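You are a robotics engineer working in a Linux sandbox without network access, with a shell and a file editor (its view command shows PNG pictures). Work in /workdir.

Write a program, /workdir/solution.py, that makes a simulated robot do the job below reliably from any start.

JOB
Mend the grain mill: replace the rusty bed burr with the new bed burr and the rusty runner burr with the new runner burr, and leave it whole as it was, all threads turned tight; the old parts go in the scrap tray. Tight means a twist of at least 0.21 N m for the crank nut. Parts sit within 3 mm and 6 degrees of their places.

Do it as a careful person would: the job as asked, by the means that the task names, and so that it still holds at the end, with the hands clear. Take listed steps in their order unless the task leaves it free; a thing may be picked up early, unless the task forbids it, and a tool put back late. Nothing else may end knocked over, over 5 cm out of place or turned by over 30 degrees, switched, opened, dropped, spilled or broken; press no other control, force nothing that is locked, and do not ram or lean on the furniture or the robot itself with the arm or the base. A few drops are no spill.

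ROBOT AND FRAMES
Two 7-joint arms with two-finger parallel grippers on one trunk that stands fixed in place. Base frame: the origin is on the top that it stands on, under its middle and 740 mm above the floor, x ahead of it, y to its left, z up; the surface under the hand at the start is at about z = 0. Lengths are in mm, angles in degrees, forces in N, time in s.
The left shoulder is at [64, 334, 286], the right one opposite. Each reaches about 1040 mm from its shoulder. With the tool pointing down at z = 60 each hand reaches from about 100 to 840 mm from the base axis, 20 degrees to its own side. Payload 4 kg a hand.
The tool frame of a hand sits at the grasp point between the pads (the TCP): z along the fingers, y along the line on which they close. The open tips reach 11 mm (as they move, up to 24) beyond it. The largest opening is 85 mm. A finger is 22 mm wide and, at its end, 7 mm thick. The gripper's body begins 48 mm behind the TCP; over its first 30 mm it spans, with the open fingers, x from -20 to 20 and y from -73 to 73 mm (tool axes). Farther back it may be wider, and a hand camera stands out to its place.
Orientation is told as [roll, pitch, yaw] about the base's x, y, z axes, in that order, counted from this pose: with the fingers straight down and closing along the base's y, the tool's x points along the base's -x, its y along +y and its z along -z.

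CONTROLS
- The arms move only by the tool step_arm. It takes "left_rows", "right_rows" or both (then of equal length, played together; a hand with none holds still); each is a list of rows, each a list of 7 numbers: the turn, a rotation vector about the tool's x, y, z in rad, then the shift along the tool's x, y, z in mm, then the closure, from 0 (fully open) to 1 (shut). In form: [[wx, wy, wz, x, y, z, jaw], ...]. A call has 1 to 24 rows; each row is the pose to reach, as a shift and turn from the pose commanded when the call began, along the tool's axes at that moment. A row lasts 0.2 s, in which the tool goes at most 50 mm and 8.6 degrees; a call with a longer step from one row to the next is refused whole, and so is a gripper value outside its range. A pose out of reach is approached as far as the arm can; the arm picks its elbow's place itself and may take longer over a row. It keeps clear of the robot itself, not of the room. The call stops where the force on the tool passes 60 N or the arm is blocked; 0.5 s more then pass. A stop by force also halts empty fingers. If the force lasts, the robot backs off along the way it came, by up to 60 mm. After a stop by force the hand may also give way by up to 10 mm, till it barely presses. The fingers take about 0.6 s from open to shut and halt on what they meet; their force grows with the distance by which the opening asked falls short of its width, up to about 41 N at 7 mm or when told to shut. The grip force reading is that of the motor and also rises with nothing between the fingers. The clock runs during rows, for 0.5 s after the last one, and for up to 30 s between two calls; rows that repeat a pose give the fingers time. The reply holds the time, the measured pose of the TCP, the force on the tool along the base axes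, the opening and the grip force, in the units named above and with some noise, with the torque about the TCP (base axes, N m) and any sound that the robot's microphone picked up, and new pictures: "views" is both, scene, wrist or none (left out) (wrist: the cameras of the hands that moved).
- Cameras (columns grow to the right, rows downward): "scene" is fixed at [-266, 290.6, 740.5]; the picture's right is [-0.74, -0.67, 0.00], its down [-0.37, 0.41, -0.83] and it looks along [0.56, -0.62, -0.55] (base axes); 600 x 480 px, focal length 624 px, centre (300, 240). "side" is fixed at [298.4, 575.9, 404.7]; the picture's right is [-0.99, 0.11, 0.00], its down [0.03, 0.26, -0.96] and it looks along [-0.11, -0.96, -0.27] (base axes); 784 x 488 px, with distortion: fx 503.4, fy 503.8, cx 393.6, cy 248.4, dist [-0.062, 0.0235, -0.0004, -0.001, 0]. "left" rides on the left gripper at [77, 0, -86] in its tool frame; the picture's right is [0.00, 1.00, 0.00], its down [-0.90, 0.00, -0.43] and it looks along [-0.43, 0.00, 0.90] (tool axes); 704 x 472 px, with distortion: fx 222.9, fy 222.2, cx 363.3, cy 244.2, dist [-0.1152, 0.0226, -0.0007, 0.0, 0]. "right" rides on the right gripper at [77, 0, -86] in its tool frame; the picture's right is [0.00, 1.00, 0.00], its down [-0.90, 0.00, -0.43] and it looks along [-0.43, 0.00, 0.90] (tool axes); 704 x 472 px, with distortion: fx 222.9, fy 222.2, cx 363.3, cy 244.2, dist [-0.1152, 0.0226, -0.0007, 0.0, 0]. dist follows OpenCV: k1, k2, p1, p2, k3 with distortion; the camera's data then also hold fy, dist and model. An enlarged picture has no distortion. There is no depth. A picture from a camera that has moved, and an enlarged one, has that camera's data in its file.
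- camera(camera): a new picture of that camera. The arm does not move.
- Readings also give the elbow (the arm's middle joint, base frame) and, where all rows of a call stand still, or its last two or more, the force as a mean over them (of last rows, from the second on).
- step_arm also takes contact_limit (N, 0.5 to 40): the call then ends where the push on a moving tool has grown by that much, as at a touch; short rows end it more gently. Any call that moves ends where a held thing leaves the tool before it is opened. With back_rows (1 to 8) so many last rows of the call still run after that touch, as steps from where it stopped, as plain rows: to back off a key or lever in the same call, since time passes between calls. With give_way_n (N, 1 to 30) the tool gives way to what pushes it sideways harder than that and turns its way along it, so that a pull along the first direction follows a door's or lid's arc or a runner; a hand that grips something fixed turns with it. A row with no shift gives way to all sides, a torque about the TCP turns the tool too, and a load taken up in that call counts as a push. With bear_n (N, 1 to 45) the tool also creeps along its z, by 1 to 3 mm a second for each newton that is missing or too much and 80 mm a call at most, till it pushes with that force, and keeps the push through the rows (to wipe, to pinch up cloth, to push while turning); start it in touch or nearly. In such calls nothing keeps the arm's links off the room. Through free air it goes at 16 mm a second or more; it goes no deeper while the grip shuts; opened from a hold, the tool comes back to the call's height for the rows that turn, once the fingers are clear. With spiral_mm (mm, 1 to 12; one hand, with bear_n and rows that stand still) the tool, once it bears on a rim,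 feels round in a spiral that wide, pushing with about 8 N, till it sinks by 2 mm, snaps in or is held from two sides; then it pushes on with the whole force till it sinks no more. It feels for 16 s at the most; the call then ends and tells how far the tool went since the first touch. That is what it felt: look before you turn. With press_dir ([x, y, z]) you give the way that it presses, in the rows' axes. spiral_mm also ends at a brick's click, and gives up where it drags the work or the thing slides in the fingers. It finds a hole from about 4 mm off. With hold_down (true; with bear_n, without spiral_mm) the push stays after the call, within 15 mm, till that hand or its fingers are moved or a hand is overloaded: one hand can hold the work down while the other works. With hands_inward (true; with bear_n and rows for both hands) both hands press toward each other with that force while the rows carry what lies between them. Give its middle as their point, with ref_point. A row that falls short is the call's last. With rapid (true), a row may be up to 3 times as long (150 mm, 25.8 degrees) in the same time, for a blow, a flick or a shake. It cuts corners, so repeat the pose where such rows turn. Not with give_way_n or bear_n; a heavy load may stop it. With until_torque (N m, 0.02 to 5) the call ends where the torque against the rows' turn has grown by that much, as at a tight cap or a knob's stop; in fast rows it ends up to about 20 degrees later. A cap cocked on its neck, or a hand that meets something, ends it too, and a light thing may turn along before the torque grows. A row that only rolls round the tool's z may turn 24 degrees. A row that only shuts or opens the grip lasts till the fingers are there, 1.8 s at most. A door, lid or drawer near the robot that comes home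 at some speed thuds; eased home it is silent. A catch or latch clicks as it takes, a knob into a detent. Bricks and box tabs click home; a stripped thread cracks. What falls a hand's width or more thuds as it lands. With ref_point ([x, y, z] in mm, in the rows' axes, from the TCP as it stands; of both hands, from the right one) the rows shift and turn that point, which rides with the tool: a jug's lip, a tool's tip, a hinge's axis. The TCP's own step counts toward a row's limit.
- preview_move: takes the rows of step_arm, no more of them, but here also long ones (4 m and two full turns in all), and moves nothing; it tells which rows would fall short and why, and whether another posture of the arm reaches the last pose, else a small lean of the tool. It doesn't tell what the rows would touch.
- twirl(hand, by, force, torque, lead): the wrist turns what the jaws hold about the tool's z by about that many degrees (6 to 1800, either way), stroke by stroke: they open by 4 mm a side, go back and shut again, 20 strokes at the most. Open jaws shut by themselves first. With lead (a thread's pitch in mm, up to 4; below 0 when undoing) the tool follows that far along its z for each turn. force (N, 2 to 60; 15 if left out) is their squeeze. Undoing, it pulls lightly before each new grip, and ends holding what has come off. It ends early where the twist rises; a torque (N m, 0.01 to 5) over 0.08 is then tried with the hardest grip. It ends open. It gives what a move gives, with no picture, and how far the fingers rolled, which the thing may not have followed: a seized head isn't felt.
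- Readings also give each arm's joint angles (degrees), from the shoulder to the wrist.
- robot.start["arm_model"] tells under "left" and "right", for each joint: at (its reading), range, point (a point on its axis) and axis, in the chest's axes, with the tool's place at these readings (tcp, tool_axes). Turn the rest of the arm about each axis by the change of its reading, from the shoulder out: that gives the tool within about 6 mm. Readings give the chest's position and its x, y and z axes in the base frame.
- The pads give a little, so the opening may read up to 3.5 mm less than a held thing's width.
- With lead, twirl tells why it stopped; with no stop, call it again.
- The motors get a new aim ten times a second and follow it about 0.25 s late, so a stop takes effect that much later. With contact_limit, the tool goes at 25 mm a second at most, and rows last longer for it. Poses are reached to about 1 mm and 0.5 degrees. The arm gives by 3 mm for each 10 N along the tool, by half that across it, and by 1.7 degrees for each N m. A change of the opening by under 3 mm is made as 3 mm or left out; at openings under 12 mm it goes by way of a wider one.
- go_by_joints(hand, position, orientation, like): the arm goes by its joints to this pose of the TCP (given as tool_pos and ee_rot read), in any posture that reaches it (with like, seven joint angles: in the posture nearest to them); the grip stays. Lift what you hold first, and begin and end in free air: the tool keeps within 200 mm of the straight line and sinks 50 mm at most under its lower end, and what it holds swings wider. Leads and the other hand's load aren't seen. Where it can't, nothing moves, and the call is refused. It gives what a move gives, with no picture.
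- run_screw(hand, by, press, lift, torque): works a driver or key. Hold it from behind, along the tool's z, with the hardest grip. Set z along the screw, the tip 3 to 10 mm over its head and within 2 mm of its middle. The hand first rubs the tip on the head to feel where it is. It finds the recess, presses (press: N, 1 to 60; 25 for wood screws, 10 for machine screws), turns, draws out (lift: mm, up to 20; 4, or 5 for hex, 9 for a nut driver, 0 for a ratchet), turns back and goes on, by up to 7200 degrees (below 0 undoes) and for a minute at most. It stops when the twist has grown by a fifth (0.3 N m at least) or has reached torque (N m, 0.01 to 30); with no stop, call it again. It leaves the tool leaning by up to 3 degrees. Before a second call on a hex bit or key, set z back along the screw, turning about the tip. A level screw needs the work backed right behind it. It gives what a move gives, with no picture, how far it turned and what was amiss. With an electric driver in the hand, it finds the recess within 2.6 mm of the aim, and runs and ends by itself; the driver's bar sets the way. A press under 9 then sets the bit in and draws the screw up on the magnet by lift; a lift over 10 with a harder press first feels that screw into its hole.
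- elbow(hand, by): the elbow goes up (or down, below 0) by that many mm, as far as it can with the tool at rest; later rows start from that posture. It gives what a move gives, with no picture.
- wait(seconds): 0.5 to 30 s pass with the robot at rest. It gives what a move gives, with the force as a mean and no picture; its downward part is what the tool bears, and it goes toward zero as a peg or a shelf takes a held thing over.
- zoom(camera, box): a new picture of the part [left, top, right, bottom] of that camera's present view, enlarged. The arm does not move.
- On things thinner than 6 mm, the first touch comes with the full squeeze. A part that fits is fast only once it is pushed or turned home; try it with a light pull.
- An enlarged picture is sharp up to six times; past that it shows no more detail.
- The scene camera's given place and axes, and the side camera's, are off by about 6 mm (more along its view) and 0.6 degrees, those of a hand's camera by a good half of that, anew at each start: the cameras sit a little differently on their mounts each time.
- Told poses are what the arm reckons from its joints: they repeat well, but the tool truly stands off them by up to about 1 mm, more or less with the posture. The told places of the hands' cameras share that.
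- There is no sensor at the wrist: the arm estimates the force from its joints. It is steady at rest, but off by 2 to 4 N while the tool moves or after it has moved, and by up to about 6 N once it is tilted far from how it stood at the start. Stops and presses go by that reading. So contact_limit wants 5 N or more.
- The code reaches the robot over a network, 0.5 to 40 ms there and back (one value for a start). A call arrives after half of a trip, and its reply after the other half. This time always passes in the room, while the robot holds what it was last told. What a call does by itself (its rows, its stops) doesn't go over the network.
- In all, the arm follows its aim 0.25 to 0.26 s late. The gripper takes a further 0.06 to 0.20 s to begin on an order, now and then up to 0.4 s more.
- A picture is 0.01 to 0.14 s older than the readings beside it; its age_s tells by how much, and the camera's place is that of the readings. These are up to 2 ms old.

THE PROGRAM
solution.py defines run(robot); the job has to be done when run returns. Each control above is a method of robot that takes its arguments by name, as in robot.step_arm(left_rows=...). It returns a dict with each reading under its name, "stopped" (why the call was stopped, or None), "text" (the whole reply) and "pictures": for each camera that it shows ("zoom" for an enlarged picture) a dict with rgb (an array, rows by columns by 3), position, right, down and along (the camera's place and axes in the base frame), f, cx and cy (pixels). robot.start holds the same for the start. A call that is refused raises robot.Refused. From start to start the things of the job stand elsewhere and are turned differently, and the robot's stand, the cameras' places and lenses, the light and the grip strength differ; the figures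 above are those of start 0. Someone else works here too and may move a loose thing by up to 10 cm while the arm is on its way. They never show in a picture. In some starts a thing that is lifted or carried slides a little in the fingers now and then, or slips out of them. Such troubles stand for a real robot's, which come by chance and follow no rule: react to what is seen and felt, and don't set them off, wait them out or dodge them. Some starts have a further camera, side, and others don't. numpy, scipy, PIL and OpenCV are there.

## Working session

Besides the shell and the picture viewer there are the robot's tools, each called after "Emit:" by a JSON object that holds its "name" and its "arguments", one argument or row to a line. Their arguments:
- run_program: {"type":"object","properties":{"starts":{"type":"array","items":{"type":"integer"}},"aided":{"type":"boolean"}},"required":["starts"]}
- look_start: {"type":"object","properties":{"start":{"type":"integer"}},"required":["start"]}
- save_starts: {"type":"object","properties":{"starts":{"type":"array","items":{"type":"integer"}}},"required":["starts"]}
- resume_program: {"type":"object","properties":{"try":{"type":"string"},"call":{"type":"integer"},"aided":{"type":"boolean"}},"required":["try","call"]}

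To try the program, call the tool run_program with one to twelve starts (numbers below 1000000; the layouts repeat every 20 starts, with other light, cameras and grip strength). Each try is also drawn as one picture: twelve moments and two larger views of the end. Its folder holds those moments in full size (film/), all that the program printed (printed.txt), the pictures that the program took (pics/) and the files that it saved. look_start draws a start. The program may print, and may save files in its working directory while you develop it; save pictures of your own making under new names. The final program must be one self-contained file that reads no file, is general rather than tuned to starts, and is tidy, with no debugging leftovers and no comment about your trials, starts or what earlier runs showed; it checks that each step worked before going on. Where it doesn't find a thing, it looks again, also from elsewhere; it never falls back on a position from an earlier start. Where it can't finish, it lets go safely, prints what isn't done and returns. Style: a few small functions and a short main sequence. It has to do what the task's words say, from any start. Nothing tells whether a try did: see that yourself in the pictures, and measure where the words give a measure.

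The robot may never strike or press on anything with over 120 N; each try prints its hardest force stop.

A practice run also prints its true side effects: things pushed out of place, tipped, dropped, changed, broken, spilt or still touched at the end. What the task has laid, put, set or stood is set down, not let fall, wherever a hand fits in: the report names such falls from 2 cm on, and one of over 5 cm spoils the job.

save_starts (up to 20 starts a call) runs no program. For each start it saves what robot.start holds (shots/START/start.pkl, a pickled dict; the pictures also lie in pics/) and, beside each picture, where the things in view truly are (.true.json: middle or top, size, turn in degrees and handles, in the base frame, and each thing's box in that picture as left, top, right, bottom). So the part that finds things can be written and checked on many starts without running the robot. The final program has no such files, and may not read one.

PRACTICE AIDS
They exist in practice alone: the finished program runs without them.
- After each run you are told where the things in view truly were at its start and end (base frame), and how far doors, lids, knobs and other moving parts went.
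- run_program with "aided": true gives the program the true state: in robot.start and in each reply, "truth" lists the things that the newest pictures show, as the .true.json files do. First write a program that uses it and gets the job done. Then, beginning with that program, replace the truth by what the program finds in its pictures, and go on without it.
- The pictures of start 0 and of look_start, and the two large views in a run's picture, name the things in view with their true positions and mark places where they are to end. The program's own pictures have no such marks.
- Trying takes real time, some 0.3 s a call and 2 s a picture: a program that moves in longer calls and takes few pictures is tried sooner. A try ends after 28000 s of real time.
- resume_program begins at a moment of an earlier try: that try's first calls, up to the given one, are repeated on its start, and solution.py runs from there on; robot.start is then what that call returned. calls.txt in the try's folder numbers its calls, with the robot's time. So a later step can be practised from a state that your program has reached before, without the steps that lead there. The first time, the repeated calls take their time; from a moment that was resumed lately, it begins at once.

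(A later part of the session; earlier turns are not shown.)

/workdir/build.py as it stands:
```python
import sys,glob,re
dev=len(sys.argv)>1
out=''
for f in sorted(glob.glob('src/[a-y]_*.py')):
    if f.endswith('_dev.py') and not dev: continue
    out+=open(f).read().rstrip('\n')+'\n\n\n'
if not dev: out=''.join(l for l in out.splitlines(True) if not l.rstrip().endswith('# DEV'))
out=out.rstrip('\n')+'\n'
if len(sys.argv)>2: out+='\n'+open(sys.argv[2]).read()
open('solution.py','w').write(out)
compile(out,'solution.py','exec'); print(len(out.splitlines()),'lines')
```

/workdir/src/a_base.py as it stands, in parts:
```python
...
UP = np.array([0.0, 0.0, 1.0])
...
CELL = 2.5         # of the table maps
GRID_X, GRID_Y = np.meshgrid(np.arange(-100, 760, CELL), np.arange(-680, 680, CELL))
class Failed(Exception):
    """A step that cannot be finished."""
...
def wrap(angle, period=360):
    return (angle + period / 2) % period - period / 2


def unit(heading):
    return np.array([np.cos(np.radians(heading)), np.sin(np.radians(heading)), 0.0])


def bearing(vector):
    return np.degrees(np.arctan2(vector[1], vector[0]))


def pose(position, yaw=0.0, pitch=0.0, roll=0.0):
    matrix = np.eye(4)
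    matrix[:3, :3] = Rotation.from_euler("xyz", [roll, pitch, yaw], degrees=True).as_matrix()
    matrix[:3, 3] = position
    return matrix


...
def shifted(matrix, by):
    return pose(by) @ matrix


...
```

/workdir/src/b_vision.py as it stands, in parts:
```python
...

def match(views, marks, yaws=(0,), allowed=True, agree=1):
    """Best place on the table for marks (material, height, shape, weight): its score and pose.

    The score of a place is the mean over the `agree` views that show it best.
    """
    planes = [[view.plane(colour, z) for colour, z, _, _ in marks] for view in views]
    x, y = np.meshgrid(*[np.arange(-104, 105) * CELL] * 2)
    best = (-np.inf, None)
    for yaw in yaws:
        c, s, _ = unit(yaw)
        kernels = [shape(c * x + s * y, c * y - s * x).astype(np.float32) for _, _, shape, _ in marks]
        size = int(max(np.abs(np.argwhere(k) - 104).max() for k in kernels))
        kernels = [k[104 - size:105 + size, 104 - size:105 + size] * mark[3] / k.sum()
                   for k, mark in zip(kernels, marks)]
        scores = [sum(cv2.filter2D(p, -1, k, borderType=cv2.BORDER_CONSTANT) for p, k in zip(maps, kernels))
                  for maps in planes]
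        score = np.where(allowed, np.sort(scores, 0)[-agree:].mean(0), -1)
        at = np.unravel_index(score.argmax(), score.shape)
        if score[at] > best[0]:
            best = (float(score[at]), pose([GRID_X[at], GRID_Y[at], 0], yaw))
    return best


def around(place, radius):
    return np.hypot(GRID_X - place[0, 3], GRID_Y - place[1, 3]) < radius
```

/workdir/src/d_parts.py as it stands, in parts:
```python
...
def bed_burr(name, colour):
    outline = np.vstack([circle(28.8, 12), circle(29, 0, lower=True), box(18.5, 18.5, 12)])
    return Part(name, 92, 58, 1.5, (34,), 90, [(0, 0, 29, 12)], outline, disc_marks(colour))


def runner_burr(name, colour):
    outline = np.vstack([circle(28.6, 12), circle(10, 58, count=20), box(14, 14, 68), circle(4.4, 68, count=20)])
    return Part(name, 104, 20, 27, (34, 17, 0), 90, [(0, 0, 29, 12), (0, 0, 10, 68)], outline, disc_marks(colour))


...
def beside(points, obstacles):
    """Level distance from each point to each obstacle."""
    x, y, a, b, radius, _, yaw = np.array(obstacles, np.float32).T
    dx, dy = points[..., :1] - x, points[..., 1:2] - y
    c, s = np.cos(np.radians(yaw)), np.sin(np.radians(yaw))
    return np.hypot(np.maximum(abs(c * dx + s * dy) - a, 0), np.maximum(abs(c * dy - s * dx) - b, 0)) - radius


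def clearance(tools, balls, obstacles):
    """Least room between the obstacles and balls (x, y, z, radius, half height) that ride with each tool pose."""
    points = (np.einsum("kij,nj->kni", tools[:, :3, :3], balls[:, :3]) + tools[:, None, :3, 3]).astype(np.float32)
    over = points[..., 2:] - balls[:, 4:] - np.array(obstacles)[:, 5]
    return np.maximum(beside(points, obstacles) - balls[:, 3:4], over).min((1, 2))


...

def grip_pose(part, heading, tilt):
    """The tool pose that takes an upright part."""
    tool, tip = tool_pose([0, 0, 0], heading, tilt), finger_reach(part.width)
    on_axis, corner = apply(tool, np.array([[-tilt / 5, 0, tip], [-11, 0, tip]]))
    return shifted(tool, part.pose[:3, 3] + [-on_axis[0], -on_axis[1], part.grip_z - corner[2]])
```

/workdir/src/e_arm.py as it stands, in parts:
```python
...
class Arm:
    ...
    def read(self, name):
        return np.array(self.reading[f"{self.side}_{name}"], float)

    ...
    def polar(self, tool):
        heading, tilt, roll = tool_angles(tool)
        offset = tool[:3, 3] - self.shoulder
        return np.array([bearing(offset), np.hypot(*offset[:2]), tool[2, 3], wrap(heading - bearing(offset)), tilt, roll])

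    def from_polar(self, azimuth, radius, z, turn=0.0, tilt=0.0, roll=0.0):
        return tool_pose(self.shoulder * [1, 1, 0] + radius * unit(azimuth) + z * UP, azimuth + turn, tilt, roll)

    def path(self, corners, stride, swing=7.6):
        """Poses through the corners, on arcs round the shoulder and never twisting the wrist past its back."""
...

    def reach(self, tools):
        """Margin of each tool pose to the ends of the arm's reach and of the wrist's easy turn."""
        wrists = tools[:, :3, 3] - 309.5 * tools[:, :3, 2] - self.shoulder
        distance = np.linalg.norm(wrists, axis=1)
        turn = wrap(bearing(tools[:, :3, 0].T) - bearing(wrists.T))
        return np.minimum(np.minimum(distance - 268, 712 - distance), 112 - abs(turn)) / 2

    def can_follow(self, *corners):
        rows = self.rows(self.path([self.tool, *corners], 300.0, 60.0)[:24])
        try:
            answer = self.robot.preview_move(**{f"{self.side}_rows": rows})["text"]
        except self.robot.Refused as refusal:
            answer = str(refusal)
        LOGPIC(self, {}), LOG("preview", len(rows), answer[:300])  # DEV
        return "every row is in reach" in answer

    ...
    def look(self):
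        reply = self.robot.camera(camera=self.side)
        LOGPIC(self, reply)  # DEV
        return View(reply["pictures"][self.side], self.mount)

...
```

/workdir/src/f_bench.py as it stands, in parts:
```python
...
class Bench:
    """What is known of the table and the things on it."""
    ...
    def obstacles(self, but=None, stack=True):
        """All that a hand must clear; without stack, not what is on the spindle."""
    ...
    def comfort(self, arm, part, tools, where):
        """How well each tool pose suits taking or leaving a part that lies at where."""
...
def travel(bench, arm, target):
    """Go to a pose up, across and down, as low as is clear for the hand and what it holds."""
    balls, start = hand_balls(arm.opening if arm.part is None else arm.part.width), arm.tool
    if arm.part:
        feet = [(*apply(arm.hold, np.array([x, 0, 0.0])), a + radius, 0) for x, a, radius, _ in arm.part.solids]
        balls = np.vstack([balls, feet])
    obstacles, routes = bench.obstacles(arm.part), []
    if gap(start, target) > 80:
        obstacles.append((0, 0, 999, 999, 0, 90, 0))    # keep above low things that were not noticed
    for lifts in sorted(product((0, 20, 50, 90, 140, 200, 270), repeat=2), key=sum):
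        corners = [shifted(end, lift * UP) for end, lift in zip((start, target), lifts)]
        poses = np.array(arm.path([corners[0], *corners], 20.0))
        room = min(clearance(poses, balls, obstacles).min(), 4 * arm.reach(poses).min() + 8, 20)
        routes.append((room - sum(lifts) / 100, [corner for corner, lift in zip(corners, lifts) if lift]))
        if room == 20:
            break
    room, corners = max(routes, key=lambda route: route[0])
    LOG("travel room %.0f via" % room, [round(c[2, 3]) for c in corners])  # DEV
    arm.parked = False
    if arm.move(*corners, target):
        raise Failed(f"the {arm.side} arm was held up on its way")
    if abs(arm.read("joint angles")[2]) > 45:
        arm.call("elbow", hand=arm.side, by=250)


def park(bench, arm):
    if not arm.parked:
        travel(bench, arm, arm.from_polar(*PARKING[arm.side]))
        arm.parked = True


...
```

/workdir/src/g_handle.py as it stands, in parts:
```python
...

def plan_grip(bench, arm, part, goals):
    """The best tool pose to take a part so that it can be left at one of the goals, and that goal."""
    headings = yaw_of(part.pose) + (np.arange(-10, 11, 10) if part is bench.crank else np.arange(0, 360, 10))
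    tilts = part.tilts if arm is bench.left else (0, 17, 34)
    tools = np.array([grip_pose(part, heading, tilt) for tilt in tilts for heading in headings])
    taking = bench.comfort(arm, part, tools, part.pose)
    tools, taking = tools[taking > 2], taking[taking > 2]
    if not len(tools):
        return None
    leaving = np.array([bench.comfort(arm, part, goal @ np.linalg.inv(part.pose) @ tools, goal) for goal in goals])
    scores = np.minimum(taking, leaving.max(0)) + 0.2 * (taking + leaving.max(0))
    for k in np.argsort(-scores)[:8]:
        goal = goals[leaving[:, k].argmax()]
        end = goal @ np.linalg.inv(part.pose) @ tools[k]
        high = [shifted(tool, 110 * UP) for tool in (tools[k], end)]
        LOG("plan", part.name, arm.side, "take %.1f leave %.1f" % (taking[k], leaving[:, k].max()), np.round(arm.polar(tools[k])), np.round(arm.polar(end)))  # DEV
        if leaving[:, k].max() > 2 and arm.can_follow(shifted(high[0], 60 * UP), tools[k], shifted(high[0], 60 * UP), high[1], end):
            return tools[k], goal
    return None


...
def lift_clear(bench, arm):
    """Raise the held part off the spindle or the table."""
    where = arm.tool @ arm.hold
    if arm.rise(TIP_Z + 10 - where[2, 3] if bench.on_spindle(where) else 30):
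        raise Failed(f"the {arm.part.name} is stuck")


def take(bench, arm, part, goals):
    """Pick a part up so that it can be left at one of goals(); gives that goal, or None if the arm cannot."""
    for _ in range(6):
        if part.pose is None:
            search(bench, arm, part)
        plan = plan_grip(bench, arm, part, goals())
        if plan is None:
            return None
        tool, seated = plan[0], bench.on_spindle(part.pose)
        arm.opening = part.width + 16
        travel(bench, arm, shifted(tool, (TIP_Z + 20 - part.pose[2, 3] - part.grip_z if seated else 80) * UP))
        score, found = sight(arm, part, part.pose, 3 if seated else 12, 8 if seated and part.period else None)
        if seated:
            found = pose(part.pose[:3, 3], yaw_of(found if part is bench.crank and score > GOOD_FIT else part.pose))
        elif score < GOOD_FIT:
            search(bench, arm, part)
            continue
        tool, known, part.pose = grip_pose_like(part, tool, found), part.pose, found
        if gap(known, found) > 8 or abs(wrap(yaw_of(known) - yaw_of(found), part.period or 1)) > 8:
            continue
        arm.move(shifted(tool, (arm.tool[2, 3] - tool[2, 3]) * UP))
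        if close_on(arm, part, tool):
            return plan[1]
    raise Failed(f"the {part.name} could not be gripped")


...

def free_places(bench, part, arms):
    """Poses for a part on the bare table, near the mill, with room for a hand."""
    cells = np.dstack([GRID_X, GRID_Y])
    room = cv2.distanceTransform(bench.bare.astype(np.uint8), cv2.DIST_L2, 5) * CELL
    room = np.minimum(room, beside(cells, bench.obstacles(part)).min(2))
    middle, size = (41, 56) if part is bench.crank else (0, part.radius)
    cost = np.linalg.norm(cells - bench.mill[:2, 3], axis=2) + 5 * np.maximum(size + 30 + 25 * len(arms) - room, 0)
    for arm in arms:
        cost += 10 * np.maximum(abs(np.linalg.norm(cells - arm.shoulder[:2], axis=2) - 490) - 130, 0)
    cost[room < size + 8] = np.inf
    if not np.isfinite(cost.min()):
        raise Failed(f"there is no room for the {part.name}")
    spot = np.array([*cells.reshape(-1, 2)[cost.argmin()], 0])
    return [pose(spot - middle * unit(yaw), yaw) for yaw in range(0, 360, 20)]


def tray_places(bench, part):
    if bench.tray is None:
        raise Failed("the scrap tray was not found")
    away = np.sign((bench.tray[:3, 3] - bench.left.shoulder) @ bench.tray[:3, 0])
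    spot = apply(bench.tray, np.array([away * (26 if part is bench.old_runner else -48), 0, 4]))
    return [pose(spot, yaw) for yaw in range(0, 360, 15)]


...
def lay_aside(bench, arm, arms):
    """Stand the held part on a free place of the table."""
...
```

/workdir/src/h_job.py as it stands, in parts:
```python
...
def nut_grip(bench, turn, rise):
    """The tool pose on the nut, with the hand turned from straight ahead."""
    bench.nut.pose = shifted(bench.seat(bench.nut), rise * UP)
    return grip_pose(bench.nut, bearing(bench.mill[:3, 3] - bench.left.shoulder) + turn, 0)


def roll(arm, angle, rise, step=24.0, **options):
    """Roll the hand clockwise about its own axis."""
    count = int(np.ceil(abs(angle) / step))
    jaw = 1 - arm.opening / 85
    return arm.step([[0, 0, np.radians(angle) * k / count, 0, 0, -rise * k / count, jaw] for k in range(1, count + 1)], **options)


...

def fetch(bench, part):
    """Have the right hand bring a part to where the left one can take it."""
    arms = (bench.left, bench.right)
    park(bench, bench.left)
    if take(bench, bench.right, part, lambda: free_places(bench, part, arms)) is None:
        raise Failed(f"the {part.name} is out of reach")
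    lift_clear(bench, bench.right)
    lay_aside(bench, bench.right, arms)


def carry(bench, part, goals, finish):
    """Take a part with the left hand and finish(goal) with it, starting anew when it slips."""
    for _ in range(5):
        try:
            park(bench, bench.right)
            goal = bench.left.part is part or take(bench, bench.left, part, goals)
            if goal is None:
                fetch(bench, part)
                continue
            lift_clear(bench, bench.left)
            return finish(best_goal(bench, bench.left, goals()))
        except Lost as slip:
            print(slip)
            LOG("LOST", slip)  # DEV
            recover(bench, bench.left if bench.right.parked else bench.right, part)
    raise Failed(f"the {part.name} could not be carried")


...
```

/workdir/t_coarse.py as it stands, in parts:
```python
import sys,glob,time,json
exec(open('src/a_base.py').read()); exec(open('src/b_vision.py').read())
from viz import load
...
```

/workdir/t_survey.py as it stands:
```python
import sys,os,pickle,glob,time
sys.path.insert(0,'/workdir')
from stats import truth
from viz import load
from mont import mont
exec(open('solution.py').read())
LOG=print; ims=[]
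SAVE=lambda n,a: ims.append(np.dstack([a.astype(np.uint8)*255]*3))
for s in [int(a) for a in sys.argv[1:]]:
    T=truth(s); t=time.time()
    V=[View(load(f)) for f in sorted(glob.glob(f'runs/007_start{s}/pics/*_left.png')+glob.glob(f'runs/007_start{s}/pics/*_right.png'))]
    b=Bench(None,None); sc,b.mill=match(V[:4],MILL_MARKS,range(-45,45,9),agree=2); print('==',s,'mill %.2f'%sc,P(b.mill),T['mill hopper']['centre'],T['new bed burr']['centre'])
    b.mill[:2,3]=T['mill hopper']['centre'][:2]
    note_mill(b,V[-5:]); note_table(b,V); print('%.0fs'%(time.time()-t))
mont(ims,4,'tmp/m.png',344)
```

```bash
cd /workdir && python3 - <<'E'
s=open('src/d_parts.py').read()
s=s.replace("1.5, (34,), 90","1.2, (27,), 90").replace("(34, 17, 0)","(27, 14, 0)").replace("[-tilt / 5, 0, tip]","[-tilt / 9, 0, tip]")
open('src/d_parts.py','w').write(s)
s=open('src/e_arm.py').read()
s=s.replace("np.minimum(distance - 268, 712 - distance), 112 - abs(turn)) / 2","np.minimum(distance - 258, 716 - distance), 125 - abs(turn)) / 2")
open('src/e_arm.py','w').write(s)
s=open('src/g_handle.py').read()
s=s.replace("(0, 17, 34)","(0, 14, 27)")
a=s.index("def free_places"); b=s.index("def tray_places")
s=s[:a]+'''def free_places(bench, part, arms):
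    """Poses for a part on a bare spot near the mill where these arms can well take it again."""
    room = (cv2.distanceTransform(bench.bare.astype(np.uint8), cv2.DIST_L2, 5) * CELL)[::12, ::12].ravel()
    spots = np.dstack([GRID_X, GRID_Y, 0 * GRID_X])[::12, ::12].reshape(-1, 3)
    room = np.minimum(room, beside(spots, bench.obstacles(part)).min(1))
    middle, size = (41, 56) if part is bench.crank else (0, part.radius)
    worth = np.minimum(room - size, 45) / 2 - np.linalg.norm(spots - bench.mill[:3, 3], axis=1) / 20
    near = [k for k in np.argsort(-worth) if room[k] > size + 10][:60]
    if not near:
        raise Failed(f"there is no room for the {part.name}")

    def ease(arm, where):
        tools = np.array([grip_pose(part, where, heading, part.tilts[-1] * arm.main) for heading in range(0, 360, 20)])
        return np.sort(bench.comfort(arm, part, tools, where))[-6:].mean()
    spot = spots[max(near, key=lambda k: worth[k] + min(ease(arm, pose(spots[k])) for arm in arms))]
    return [pose(spot - middle * unit(yaw), yaw) for yaw in range(0, 360, 20)]


'''+s[b:]
s=s.replace("grip_pose(part, heading, tilt) for tilt in tilts","grip_pose(part, part.pose, heading, tilt) for tilt in tilts")
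s=s.replace('''def plan_grip(bench, arm, part, goals):''','''def plan_grip(bench, arm, part, tilts, goals):''').replace('''    tilts = part.tilts if arm is bench.left else (0, 14, 27)
''','')
s=s.replace("def take(bench, arm, part, goals):","def take(bench, arm, part, tilts, goals):").replace("plan_grip(bench, arm, part, goals())","plan_grip(bench, arm, part, tilts, goals())")
s=s.replace("part.tilts[-1] * arm.main","part.tilts[-1] if arm is bench.left else 0")
s=s.replace("taking > 2","taking > 5").replace(".max() > 2 and",".max() > 5 and")
open('src/g_handle.py','w').write(s)
s=open('src/d_parts.py').read()
s=s.replace("def grip_pose(part, heading, tilt):","def grip_pose(part, where, heading, tilt):").replace("shifted(tool, part.pose[:3, 3] + [","shifted(tool, where[:3, 3] + [")
open('src/d_parts.py','w').write(s)
s=open('src/h_job.py').read()
s=s.replace("grip_pose(bench.nut, bearing","grip_pose(bench.nut, bench.nut.pose, bearing")
a=s.index("def fetch"); b=s.index("def carry")
s=s[:a]+'''def fetch(bench, part):
    """Bring a part, with either hand and any grip, to where the left hand can take it as it must."""
    for arm, other in ((bench.left, bench.right), (bench.right, bench.left)):
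        park(bench, other)
        if take(bench, arm, part, (0, 14, 27), lambda: free_places(bench, part, {arm, bench.left})) is not None:
            lift_clear(bench, arm)
            return lay_aside(bench, arm, {arm, bench.left})
    raise Failed(f"the {part.name} is out of reach")


'''+s[b:]
s=s.replace("take(bench, bench.left, part, goals)","take(bench, bench.left, part, part.tilts, goals)")
open('src/h_job.py','w').write(s)
E
python3 build.py dev; timeout 560 python3 t_mock.py | grep -v "^t " | paste - - | cut -c1-220; cd tmp/mock; for k in $(seq 0 19); do grep -B2 -A1 -E "travel room (-|[0-7] )" log$k.txt | grep -v preview | sed "s/^/$k: /" ; done | head -50
```

```text
1159 lines
0 the rusty runner burr could not be carried; not done: scrap rusty runner burr, scrap rusty bed burr, mount new bed burr, mount new runner burr, mount hopper, mount crank, mount crank nut	    calls 122 reach 99 3s cl:29
1 the mill is mended	    calls 208 reach 99 1s cl:29/25 hl:29/28 rr:29/14 rb:20/14 nb:8/19 nr:28/28 hl:28/29 cl:25/29 cn:29/29 travel 18.0
2 the rusty runner burr could not be carried; not done: scrap rusty runner burr, scrap rusty bed burr, mount new bed burr, mount new runner burr, mount hopper, mount crank, mount crank nut	    calls 122 reach 99 2s cl:29
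3 the mill is mended	    calls 226 reach 99 2s cl:29/29 hl:29/28 rr:29/28 rb:19/13 nbR:28/25 nb:11/19 nr:14/29 hl:28/29 cl:29/29 cn:29/29 travel 18.0
4 the mill is mended	    calls 208 reach 99 1s cl:29/29 hl:29/29 rr:29/27 rb:20/14 nb:14/19 nr:28/28 hl:29/29 cl:29/29 cn:28/29 travel -21.0
5 the rusty runner burr could not be carried; not done: scrap rusty runner burr, scrap rusty bed burr, mount new bed burr, mount new runner burr, mount hopper, mount crank, mount crank nut	    calls 122 reach 99 2s cl:29
6 the mill is mended	    calls 210 reach 99 2s cl:29/28 hl:29/18 rr:28/27 rb:19/13 nb:7/19 nr:28/28 hl:18/29 cl:28/29 cn:27/29 travel -28.0
7 the mill is mended	    calls 223 reach 99 2s cl:29/25 hl:29/28 rr:29/22 rb:20/14 nbR:28/27 nb:23/20 nr:28/28 hl:28/29 cl:25/29 cn:28/29 travel 18.0
8 the mill is mended	    calls 227 reach 99 2s cl:28/27 hl:28/28 rr:27/27 rb:19/14 nbR:27/26 nb:27/19 nr:26/28 hl:28/28 cl:27/28 cn:28/29 travel 12.0
9 the mill is mended	    calls 235 reach 99 2s cl:29/28 hl:29/27 rr:29/28 rb:19/14 nbR:28/28 nb:5/28 nb:28/19 nr:27/28 hl:28/29 cl:28/29 cn:28/29 travel 17.0
10 the rusty runner burr could not be carried; not done: scrap rusty runner burr, scrap rusty bed burr, mount new bed burr, mount new runner burr, mount hopper, mount crank, mount crank nut	    calls 122 reach 99 2s cl:2
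11 the mill is mended	    calls 225 reach 99 2s cl:29/29 hl:29/28 rr:29/28 rb:19/13 nbR:23/28 nb:9/19 nr:28/29 hl:28/29 cl:29/29 cn:29/29 travel 18.0
12 the mill is mended	    calls 210 reach 99 1s cl:29/25 hl:29/28 rr:29/14 rb:20/14 nb:8/20 nr:28/29 hl:28/29 cl:25/29 cn:29/29 travel 13.0
13 the mill is mended	    calls 207 reach 99 1s cl:29/28 hl:29/28 rr:28/28 rb:19/14 nb:6/19 nr:28/29 hl:28/29 cl:28/29 cn:28/29 travel 18.0
14 the mill is mended	    calls 224 reach 99 2s cl:29/28 hl:29/28 rr:28/28 rb:19/14 nbR:29/28 nb:11/16 nr:28/29 hl:28/29 cl:28/29 cn:28/29 travel 17.0
15 the mill is mended	    calls 208 reach 99 1s cl:29/28 hl:29/29 rr:29/22 rb:20/14 nb:10/19 nr:28/28 hl:29/29 cl:28/29 cn:28/29 travel 17.0
16 the mill is mended	    calls 225 reach 99 2s cl:29/29 hl:29/28 rr:29/28 rb:19/13 nbR:29/28 nb:12/11 nr:28/29 hl:28/29 cl:29/29 cn:29/29 travel 18.0
17 the mill is mended	    calls 208 reach 99 1s cl:29/28 hl:29/29 rr:29/22 rb:20/14 nb:12/19 nr:14/28 hl:29/29 cl:28/29 cn:28/29 travel 18.0
18 the mill is mended	    calls 209 reach 99 1s cl:29/25 hl:29/28 rr:29/14 rb:20/14 nb:20/19 nr:29/29 hl:28/29 cl:25/29 cn:29/29 travel 8.0
19 the mill is mended	    calls 224 reach 99 2s cl:29/28 hl:29/29 rr:29/28 rb:19/13 nbR:29/27 nb:25/19 nr:12/29 hl:29/29 cl:28/29 cn:29/29 travel 18.0
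2: plan rusty runner burr left take 29.3 leave 28.7 [-71. 541. 156.  -9.   0.   0.] [-54. 394.  52. -16.   0.   0.]
2: travel room -1 via []
2: travel room 20 via [271, 202]
4: plan new bed burr left take 14.6 leave 19.9 [-96. 461.  24. -77.  27.  -0.] [-75. 472. 116.  25.  27.   0.]
4: travel room -21 via []
4: travel room 19 via [144, 273]
6: plan new bed burr left take 7.5 leave 19.2 [-92. 536.  24.  97.  27.   0.] [-78. 415. 116. -62.  27.   0.]
6: travel room -28 via []
6: travel room -11 via [104, 243]
6: tip 1.00 [0. 0.]
```

```bash
cd /workdir && python3 - <<'E'
s=open('src/d_parts.py').read()
s=s.replace("(27, 14, 0)","(38, 20, 0)")
open('src/d_parts.py','w').write(s)
s=open('src/e_arm.py').read()
a=s.index("    def reach(self"); b=s.index("    def can_follow")
s=s[:a]+'''    def reach(self, tools):
        """Margin of each tool pose to the ends of the arm's reach, to the wrist's easy turn and to the mast."""
        wrists = tools[:, :3, 3] - 309.5 * tools[:, :3, 2] - self.shoulder
        distance = np.linalg.norm(wrists, axis=1)
        turn = wrap(bearing(tools[:, :3, 0].T) - bearing(wrists.T))
        past_mast = np.where(-self.sign * wrists[:, 1] > 300, 45 + wrists[:, 0] * 330 / (abs(wrists[:, 1]) + 1), 99)
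        return np.min([distance - 258, 716 - distance, 125 - abs(turn), past_mast], 0) / 2

'''+s[b:]
open('src/e_arm.py','w').write(s)
s=open('src/f_bench.py').read()
a=s.index("    for lifts in sorted(product"); b=s.index("    room, corners = max(routes")
s=s[:a]+'''    detour = [arm.from_polar(-50 * arm.sign, 450, 340, *arm.polar(end)[3:]) for end in (start, target)]
    for via, lifts in product(([], detour), sorted(product((0, 20, 50, 90, 140, 200, 270), repeat=2), key=sum)):
        first, last = (shifted(end, lift * UP) for end, lift in zip((start, target), lifts))
        poses = np.array(arm.path([first, first, *via, last], 20.0))
        room = min(clearance(poses, balls, obstacles).min(), 4 * arm.reach(poses).min() + 8, 20)
        routes.append((room - sum(lifts) / 100 - len(via), [first] * (lifts[0] > 0) + via + [last] * (lifts[1] > 0)))
        if room == 20:
            break
'''+s[b:]
open('src/f_bench.py','w').write(s)
s=open('src/g_handle.py').read()
s=s.replace("part.tilts[-1] if arm is bench.left else 0","min(part.tilts) if arm is bench.left else 0")
open('src/g_handle.py','w').write(s)
E
python3 build.py dev; timeout 560 python3 t_mock.py | grep -v "^t " | paste - - | cut -c1-220; cd tmp/mock; for k in $(seq 0 19); do grep -B2 -A1 -E "travel room (-|[0-7] )" log$k.txt | grep -v preview | sed "s/^/$k: /" ; done | head -50
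```

```text
1161 lines
0 the mill is mended	    calls 211 reach 99 2s cl:29/28 hl:29/28 rr:29/27 rb:20/13 nb:7/19 nr:21/29 hl:28/29 cl:28/29 cn:29/29 travel 16.0
1 the mill is mended	    calls 208 reach 99 1s cl:29/25 hl:29/28 rr:28/27 rb:20/14 nb:8/19 nr:28/29 hl:28/29 cl:25/29 cn:28/29 travel 18.0
2 the mill is mended	    calls 220 reach 99 2s cl:29/21 hl:29/28 rr:29/27 rb:20/13 nb:18/18 nb:27/20 nr:24/29 hl:28/29 cl:21/29 cn:29/29 travel 13.0
3 the mill is mended	    calls 224 reach 99 2s cl:29/29 hl:29/28 rr:28/28 rb:19/13 nbR:28/25 nb:11/19 nr:13/29 hl:28/29 cl:29/29 cn:29/29 travel 18.0
4 the mill is mended	    calls 210 reach 99 2s cl:29/29 hl:29/29 rr:28/28 rb:20/14 nb:14/19 nr:28/28 hl:29/29 cl:29/29 cn:28/29 travel 17.0
5 the mill is mended	    calls 208 reach 99 1s cl:29/28 hl:29/28 rr:29/27 rb:20/13 nb:7/19 nr:19/29 hl:28/29 cl:28/29 cn:28/29 travel 18.0
6 the mill is mended	    calls 221 reach 99 2s cl:29/28 hl:29/18 rr:28/27 rb:19/13 nb:10/22 nb:28/19 nr:28/28 hl:18/29 cl:28/29 cn:27/29 travel 9.0
7 the mill is mended	    calls 224 reach 99 2s cl:29/25 hl:29/28 rr:28/28 rb:20/14 nbR:28/27 nb:23/20 nr:27/29 hl:28/29 cl:25/29 cn:28/29 travel 18.0
8 the mill is mended	    calls 227 reach 99 2s cl:28/27 hl:28/28 rr:27/27 rb:19/14 nbR:27/26 nb:27/19 nr:26/28 hl:28/28 cl:27/28 cn:21/29 travel 16.0
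9 the mill is mended	    calls 237 reach 99 3s cl:29/28 hl:29/27 rr:28/28 rb:19/14 nbR:27/28 nb:5/27 nb:19/19 nr:27/28 hl:28/29 cl:28/29 cn:28/29 travel 17.0
10 the mill is mended	    calls 208 reach 99 1s cl:29/27 hl:29/28 rr:29/27 rb:20/13 nb:27/20 nr:21/29 hl:28/29 cl:28/29 cn:28/29 travel 18.0
11 the mill is mended	    calls 225 reach 99 2s cl:29/29 hl:29/28 rr:28/28 rb:19/13 nbR:23/28 nb:9/19 nr:28/28 hl:28/29 cl:29/29 cn:29/29 travel 18.0
12 the mill is mended	    calls 210 reach 99 2s cl:29/25 hl:29/26 rr:28/27 rb:20/14 nb:8/20 nr:28/29 hl:26/29 cl:25/29 cn:28/29 travel 6.0
13 the mill is mended	    calls 207 reach 99 1s cl:29/18 hl:29/28 rr:28/28 rb:19/14 nb:6/19 nr:28/29 hl:28/29 cl:18/29 cn:28/29 travel 18.0
14 the mill is mended	    calls 223 reach 99 2s cl:29/28 hl:29/27 rr:28/28 rb:19/14 nbR:29/28 nb:11/16 nr:27/29 hl:27/29 cl:28/29 cn:28/29 travel 17.0
15 the mill is mended	    calls 209 reach 99 1s cl:29/28 hl:29/29 rr:28/28 rb:20/14 nb:10/19 nr:28/28 hl:29/29 cl:28/29 cn:28/29 travel 17.0
16 the mill is mended	    calls 225 reach 99 2s cl:29/29 hl:29/28 rr:28/28 rb:19/13 nbR:29/28 nb:12/11 nr:28/28 hl:28/29 cl:29/29 cn:29/29 travel 18.0
17 the mill is mended	    calls 210 reach 99 1s cl:29/28 hl:29/29 rr:28/28 rb:20/14 nb:12/19 nr:15/28 hl:29/29 cl:28/29 cn:28/29 travel 18.0
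18 the mill is mended	    calls 209 reach 99 2s cl:29/25 hl:29/26 rr:28/27 rb:20/14 nb:20/19 nr:28/28 hl:26/29 cl:25/29 cn:28/29 travel 6.0
19 the mill is mended	    calls 224 reach 99 2s cl:29/28 hl:29/29 rr:28/28 rb:19/13 nbR:29/27 nb:25/19 nr:12/29 hl:29/29 cl:28/29 cn:29/29 travel 18.0
12: travel room 19 via [146, 249]
12: travel room 6 via [297]
12: spot wood 1.00
12: travel room 6 via []
12: set down at (200.0 -290.0 0.0 y-60.0 l0.0)
18: travel room 19 via [146, 249]
18: travel room 6 via [297]
18: spot wood 1.00
18: travel room 6 via []
18: set down at (200.0 -290.0 0.0 y-60.0 l0.0)
```

```bash
cd /workdir && python3 - <<'E'
s=open('src/b_vision.py').read()
a=s.index("def match("); b=s.index("def around(")
s=s[:a]+'''def match(views, marks, yaws=(0,), allowed=True, agree=1):
    """Best place on the table for marks (material, height, shape, weight): its score and pose.

    The score of a place is the mean over the `agree` views that show it best.
    """
    every = np.s_[::2, ::2] if len(yaws) * len(views) > 40 else np.s_[:, :]
    planes = [[view.plane(colour, z)[every].copy() for colour, z, _, _ in marks] for view in views]
    x, y = (grid[every] for grid in np.meshgrid(*[np.arange(-104, 105) * CELL] * 2))
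    allowed, best = np.broadcast_to(allowed, GRID_X.shape)[every], (-np.inf, None)
    for yaw in yaws:
        c, s, _ = unit(yaw)
        masks = [shape(c * x + s * y, c * y - s * x) for _, _, shape, _ in marks]
        used = np.maximum(abs(x), abs(y)) <= np.maximum(abs(x), abs(y))[np.any(masks, 0)].max()
        kernels = [mask[used].reshape(used.any(0).sum(), -1) * mark[3] / mask.sum() for mask, mark in zip(masks, marks)]
        scores = [sum(cv2.filter2D(plane, -1, kernel, borderType=cv2.BORDER_CONSTANT)
                      for plane, kernel in zip(maps, kernels)) for maps in planes]
        score = np.where(allowed, np.sort(scores, 0)[-agree:].mean(0), -1)
        at = np.unravel_index(score.argmax(), score.shape)
        if score[at] > best[0]:
            best = (float(score[at]), pose([GRID_X[every][at], GRID_Y[every][at], 0], yaw))
    return best


'''+s[b:]
open('src/b_vision.py','w').write(s)
s=open('src/h_job.py').read()
s=s.replace("count = int(np.ceil(abs(angle) / step))","count = int(abs(angle) / step) + 1")
open('src/h_job.py','w').write(s)
s=open('t_survey.py').read()
s=s.replace("LOG=print; ims=[]","LOG=print; ims=[]\nhover=lambda *a:None\nsight=lambda arm,p,g,s:(0,g)\nclass A:\n    def look(s): return V[-1]")
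s=s.replace("Bench(None,None)","Bench(A(),None)")
open('t_survey.py','w').write(s)
E
python3 build.py dev;  timeout 560 python3 t_survey.py 0 3 4 16; rm -f log.txt
```

```text
1161 lines
== 0 mill 0.82 (185.0 -172.5 0.0 y0.0 l0.0) [190.0, -180.0, 120.0] [305.0, -182.0, 6.0]
crank yaw -90.5 plate -0.9 [0.62, 0.4]
tray 1.00 (225.0 -470.0 0.0 y90.0 l0.0)
leaflet 0.84 (380.0 -90.0 0.0 y6.0 l0.0)
discs 0.99 0.94 (302.5 -180.0 0.0 y0.0 l0.0) (310.0 -82.5 0.0 y0.0 l0.0)
other [340. 307.   0.   0.  52. 110.   0.]
10s
== 3 mill 0.80 (340.0 70.0 0.0 y0.0 l0.0) [340.0, 70.0, 120.0] [152.0, 208.0, 6.0]
crank yaw -89.5 plate 0.8 [0.58, 0.42]
tray 1.00 (380.0 -220.0 0.0 y90.0 l0.0)
leaflet 0.89 (480.0 -25.0 0.0 y3.0 l0.0)
discs 0.98 0.92 (155.0 205.0 0.0 y0.0 l0.0) (320.0 260.0 0.0 y0.0 l0.0)
other [   0. -283.    0.    0.   45.  110.    0.]
other [ -96. -281.    0.    0.   14.  110.    0.]
other [-92. -55.   0.   0.  11. 110.   0.]
other [-91. 112.   0.   0.  66. 110.   0.]
other [-96. 234.   0.   0.  17. 110.   0.]
other [-96. 349.   0.   0.  24. 110.   0.]
other [474. 354.   0.   0.  19.  60.   0.]
other [  1. 407.   0.   0.  40. 110.   0.]
other [511. 559.   0.   0.  71. 110.   0.]
other [-52. 616.   0.   0.  78. 110.   0.]
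10s
== 4 mill 0.69 (195.0 -140.0 0.0 y0.0 l0.0) [190.0, -130.0, 120.0] [9.0, -130.0, 6.0]
crank yaw -90.0 plate 0.0 [0.58, 0.43]
tray 1.00 (235.0 -420.0 0.0 y90.0 l0.0)
leaflet 0.89 (375.0 -265.0 0.0 y3.0 l0.0)
discs 0.96 0.88 (12.5 -127.5 0.0 y0.0 l0.0) (237.5 37.5 0.0 y0.0 l0.0)
other [320. 152.   0.   0.  20.  60.   0.]
other [351. 344.   0.   0.  60. 110.   0.]
9s
== 16 mill 0.78 (335.0 70.0 0.0 y0.0 l0.0) [340.0, 70.0, 120.0] [180.0, 225.0, 6.0]
crank yaw -90.0 plate -0.9 [0.38, 0.41]
tray 1.00 (385.0 -220.0 0.0 y90.0 l0.0)
leaflet 0.87 (515.0 35.0 0.0 y3.0 l0.0)
discs 0.99 0.87 (185.0 220.0 0.0 y0.0 l0.0) (447.5 260.0 0.0 y0.0 l0.0)
other [ -96. -412.    0.    0.    8.  110.    0.]
other [ -96. -316.    0.    0.   17.  110.    0.]
other [ -14. -279.    0.    0.   50.  110.    0.]
other [ -96. -238.    0.    0.   55.  110.    0.]
other [ -92. -116.    0.    0.   59.  110.    0.]
other [-92. 124.   0.   0.  77. 110.   0.]
other [-95. 284.   0.   0.  39. 110.   0.]
other [-95. 362.   0.   0.  35. 110.   0.]
other [471. 351.   0.   0.  16.  60.   0.]
other [  1. 421.   0.   0.  55. 110.   0.]
other [-95. 436.   0.   0.  34. 110.   0.]
other [505. 547.   0.   0.  62. 110.   0.]
other [-96. 509.   0.   0.  12. 110.   0.]
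other [-82. 621.   0.   0.  59. 110.   0.]
10s
```

Emit:
{"name": "run_program", "arguments": {
  "starts": [10,12,15,7],
  "aided": true
}}

```text
start 10: the program ran to its end; ended at 519 s after 344 calls; force stops 0; side effects: none; picture: runs/008_start10/film.png
truly, at the start (base frame, mm): new bed burr middle [301.0, -46.0, 6.0], turned 107.0 degrees; new runner burr middle [237.0, 106.0, 34.0], turned 99.0 degrees; mill hopper middle [240.0, -180.0, 120.0], turned -90.0 degrees; mill crank middle [240.0, -221.0, 182.0], turned -90.0 degrees; crank nut middle [240.0, -180.0, 181.0], turned -90.0 degrees; rusty runner burr middle [240.0, -180.0, 138.0], turned -90.0 degrees; scrap tray top [280.0, -470.0, 4.0], turned -90.0 degrees; mill leaflet middle [553.0, -103.0, 133.0], turned -91.0 degrees
truly, at the end (base frame, mm): new bed burr middle [240.0, -180.0, 98.0], turned 91.0 degrees; new runner burr middle [240.0, -180.0, 138.0], turned -174.0 degrees; mill hopper middle [240.0, -179.0, 120.0], turned -81.0 degrees; mill crank middle [243.0, -221.0, 182.0], turned -85.0 degrees; crank nut middle [240.0, -180.0, 181.0], turned -146.0 degrees; rusty bed burr middle [283.0, -449.0, 17.0], turned -120.0 degrees; rusty runner burr middle [281.0, -496.0, 38.0], turned -95.0 degrees; scrap tray top [280.0, -470.0, 4.0], turned -90.0 degrees; mill leaflet middle [553.0, -103.0, 133.0], turned -91.0 degrees; votive candle middle [370.0, 100.0, 20.0], turned 101.0 degrees; scrap tray middle [280.0, -470.0, 11.0], turned -90.0 degrees
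the mill is mended
t 519.0

start 12: the program ran to its end; ended at 201 s after 107 calls; force stops 0; side effects: mill hopper is still touched; picture: runs/008_start12/film.png
truly, at the start (base frame, mm): new bed burr middle [154.0, 90.0, 6.0], turned 110.0 degrees; new runner burr middle [373.0, 27.0, 34.0], turned 127.0 degrees; mill hopper middle [290.0, -130.0, 120.0], turned -90.0 degrees; mill crank middle [290.0, -171.0, 182.0], turned -90.0 degrees; crank nut middle [290.0, -130.0, 181.0], turned -90.0 degrees; rusty runner burr middle [290.0, -130.0, 138.0], turned -90.0 degrees; scrap tray top [330.0, -420.0, 4.0], turned -90.0 degrees; mill leaflet middle [557.0, -136.0, 133.0], turned -82.0 degrees; votive candle middle [420.0, 150.0, 20.0], turned 101.0 degrees; scrap tray middle [330.0, -420.0, 11.0], turned -90.0 degrees
truly, at the end (base frame, mm): new bed burr middle [154.0, 90.0, 6.0], turned 110.0 degrees; new runner burr middle [373.0, 27.0, 34.0], turned 127.0 degrees; mill hopper middle [170.0, -255.0, 176.0], turned -63.0 degrees; mill crank middle [289.0, 130.0, 20.0], turned 41.0 degrees; crank nut middle [109.0, -140.0, 8.0], turned -169.0 degrees; rusty bed burr middle [290.0, -130.0, 98.0], turned -90.0 degrees; rusty runner burr middle [289.0, -130.0, 138.0], turned -90.0 degrees; scrap tray top [330.0, -420.0, 4.0], turned -90.0 degrees; scrap tray middle [330.0, -420.0, 11.0], turned -90.0 degrees; mill leaflet middle [557.0, -136.0, 133.0], turned -82.0 degrees
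the left arm was held up on its way; not done: take_off hopper, scrap rusty runner burr, scrap rusty bed burr, mount new bed burr, mount new runner burr, mount hopper, mount crank, mount crank nut
the left arm was held up on its way
t 201.4

start 15: the program ran to its end; ended at 528 s after 353 calls; force stops 0; side effects: none; picture: runs/008_start15/film.png
truly, at the start (base frame, mm): new bed burr middle [238.0, 116.0, 6.0], turned 53.0 degrees; new runner burr middle [157.0, 26.0, 34.0], turned -99.0 degrees; mill hopper middle [240.0, -130.0, 120.0], turned -90.0 degrees; mill crank middle [240.0, -171.0, 182.0], turned -90.0 degrees; crank nut middle [240.0, -130.0, 181.0], turned -90.0 degrees; rusty runner burr middle [240.0, -130.0, 138.0], turned -90.0 degrees; scrap tray top [280.0, -420.0, 4.0], turned -90.0 degrees; mill leaflet middle [481.0, -212.0, 133.0], turned -86.0 degrees; scrap tray middle [280.0, -420.0, 11.0], turned -90.0 degrees; votive candle middle [370.0, 150.0, 20.0], turned 101.0 degrees
truly, at the end (base frame, mm): new bed burr middle [240.0, -130.0, 98.0], turned 1.0 degrees; new runner burr middle [240.0, -129.0, 138.0], turned -91.0 degrees; mill hopper middle [240.0, -130.0, 120.0], turned -111.0 degrees; mill crank middle [239.0, -170.0, 182.0], turned -92.0 degrees; crank nut middle [240.0, -130.0, 181.0], turned -147.0 degrees; rusty bed burr middle [281.0, -398.0, 17.0], turned -121.0 degrees; rusty runner burr middle [275.0, -447.0, 38.0], turned -124.0 degrees; scrap tray top [280.0, -420.0, 4.0], turned -90.0 degrees; mill leaflet middle [481.0, -212.0, 133.0], turned -86.0 degrees; votive candle middle [370.0, 150.0, 20.0], turned 101.0 degrees; scrap tray middle [280.0, -420.0, 11.0], turned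 -90.0 degrees
the mill is mended
t 528.1

start 7: the program ran to its end; ended at 470 s after 277 calls; force stops 0; side effects: none; picture: runs/008_start7/film.png
truly, at the start (base frame, mm): new bed burr middle [209.0, 154.0, 6.0], turned -74.0 degrees; new runner burr middle [363.0, -14.0, 34.0], turned -140.0 degrees; mill hopper middle [240.0, -130.0, 120.0], turned -90.0 degrees; mill crank middle [240.0, -171.0, 182.0], turned -90.0 degrees; crank nut middle [240.0, -130.0, 181.0], turned -90.0 degrees; rusty runner burr middle [240.0, -130.0, 138.0], turned -90.0 degrees; scrap tray top [280.0, -420.0, 4.0], turned -90.0 degrees; mill leaflet middle [564.0, -152.0, 133.0], turned -90.0 degrees; votive candle middle [370.0, 150.0, 20.0], turned 101.0 degrees; scrap tray middle [280.0, -420.0, 11.0], turned -90.0 degrees
truly, at the end (base frame, mm): new bed burr middle [240.0, -130.0, 98.0], turned -91.0 degrees; new runner burr middle [239.0, -130.0, 138.0], turned 178.0 degrees; mill hopper middle [240.0, -130.0, 120.0], turned -103.0 degrees; mill crank middle [125.0, 71.0, 20.0], turned 85.0 degrees; crank nut middle [81.0, -140.0, 8.0], turned 143.0 degrees; rusty bed burr middle [280.0, -392.0, 16.0], turned -121.0 degrees; rusty runner burr middle [280.0, -446.0, 38.0], turned -124.0 degrees; scrap tray top [280.0, -420.0, 4.0], turned -90.0 degrees
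the crank slipped out of the fingers
the crank is out of reach; not done: mount crank, mount crank nut
t 470.2
```

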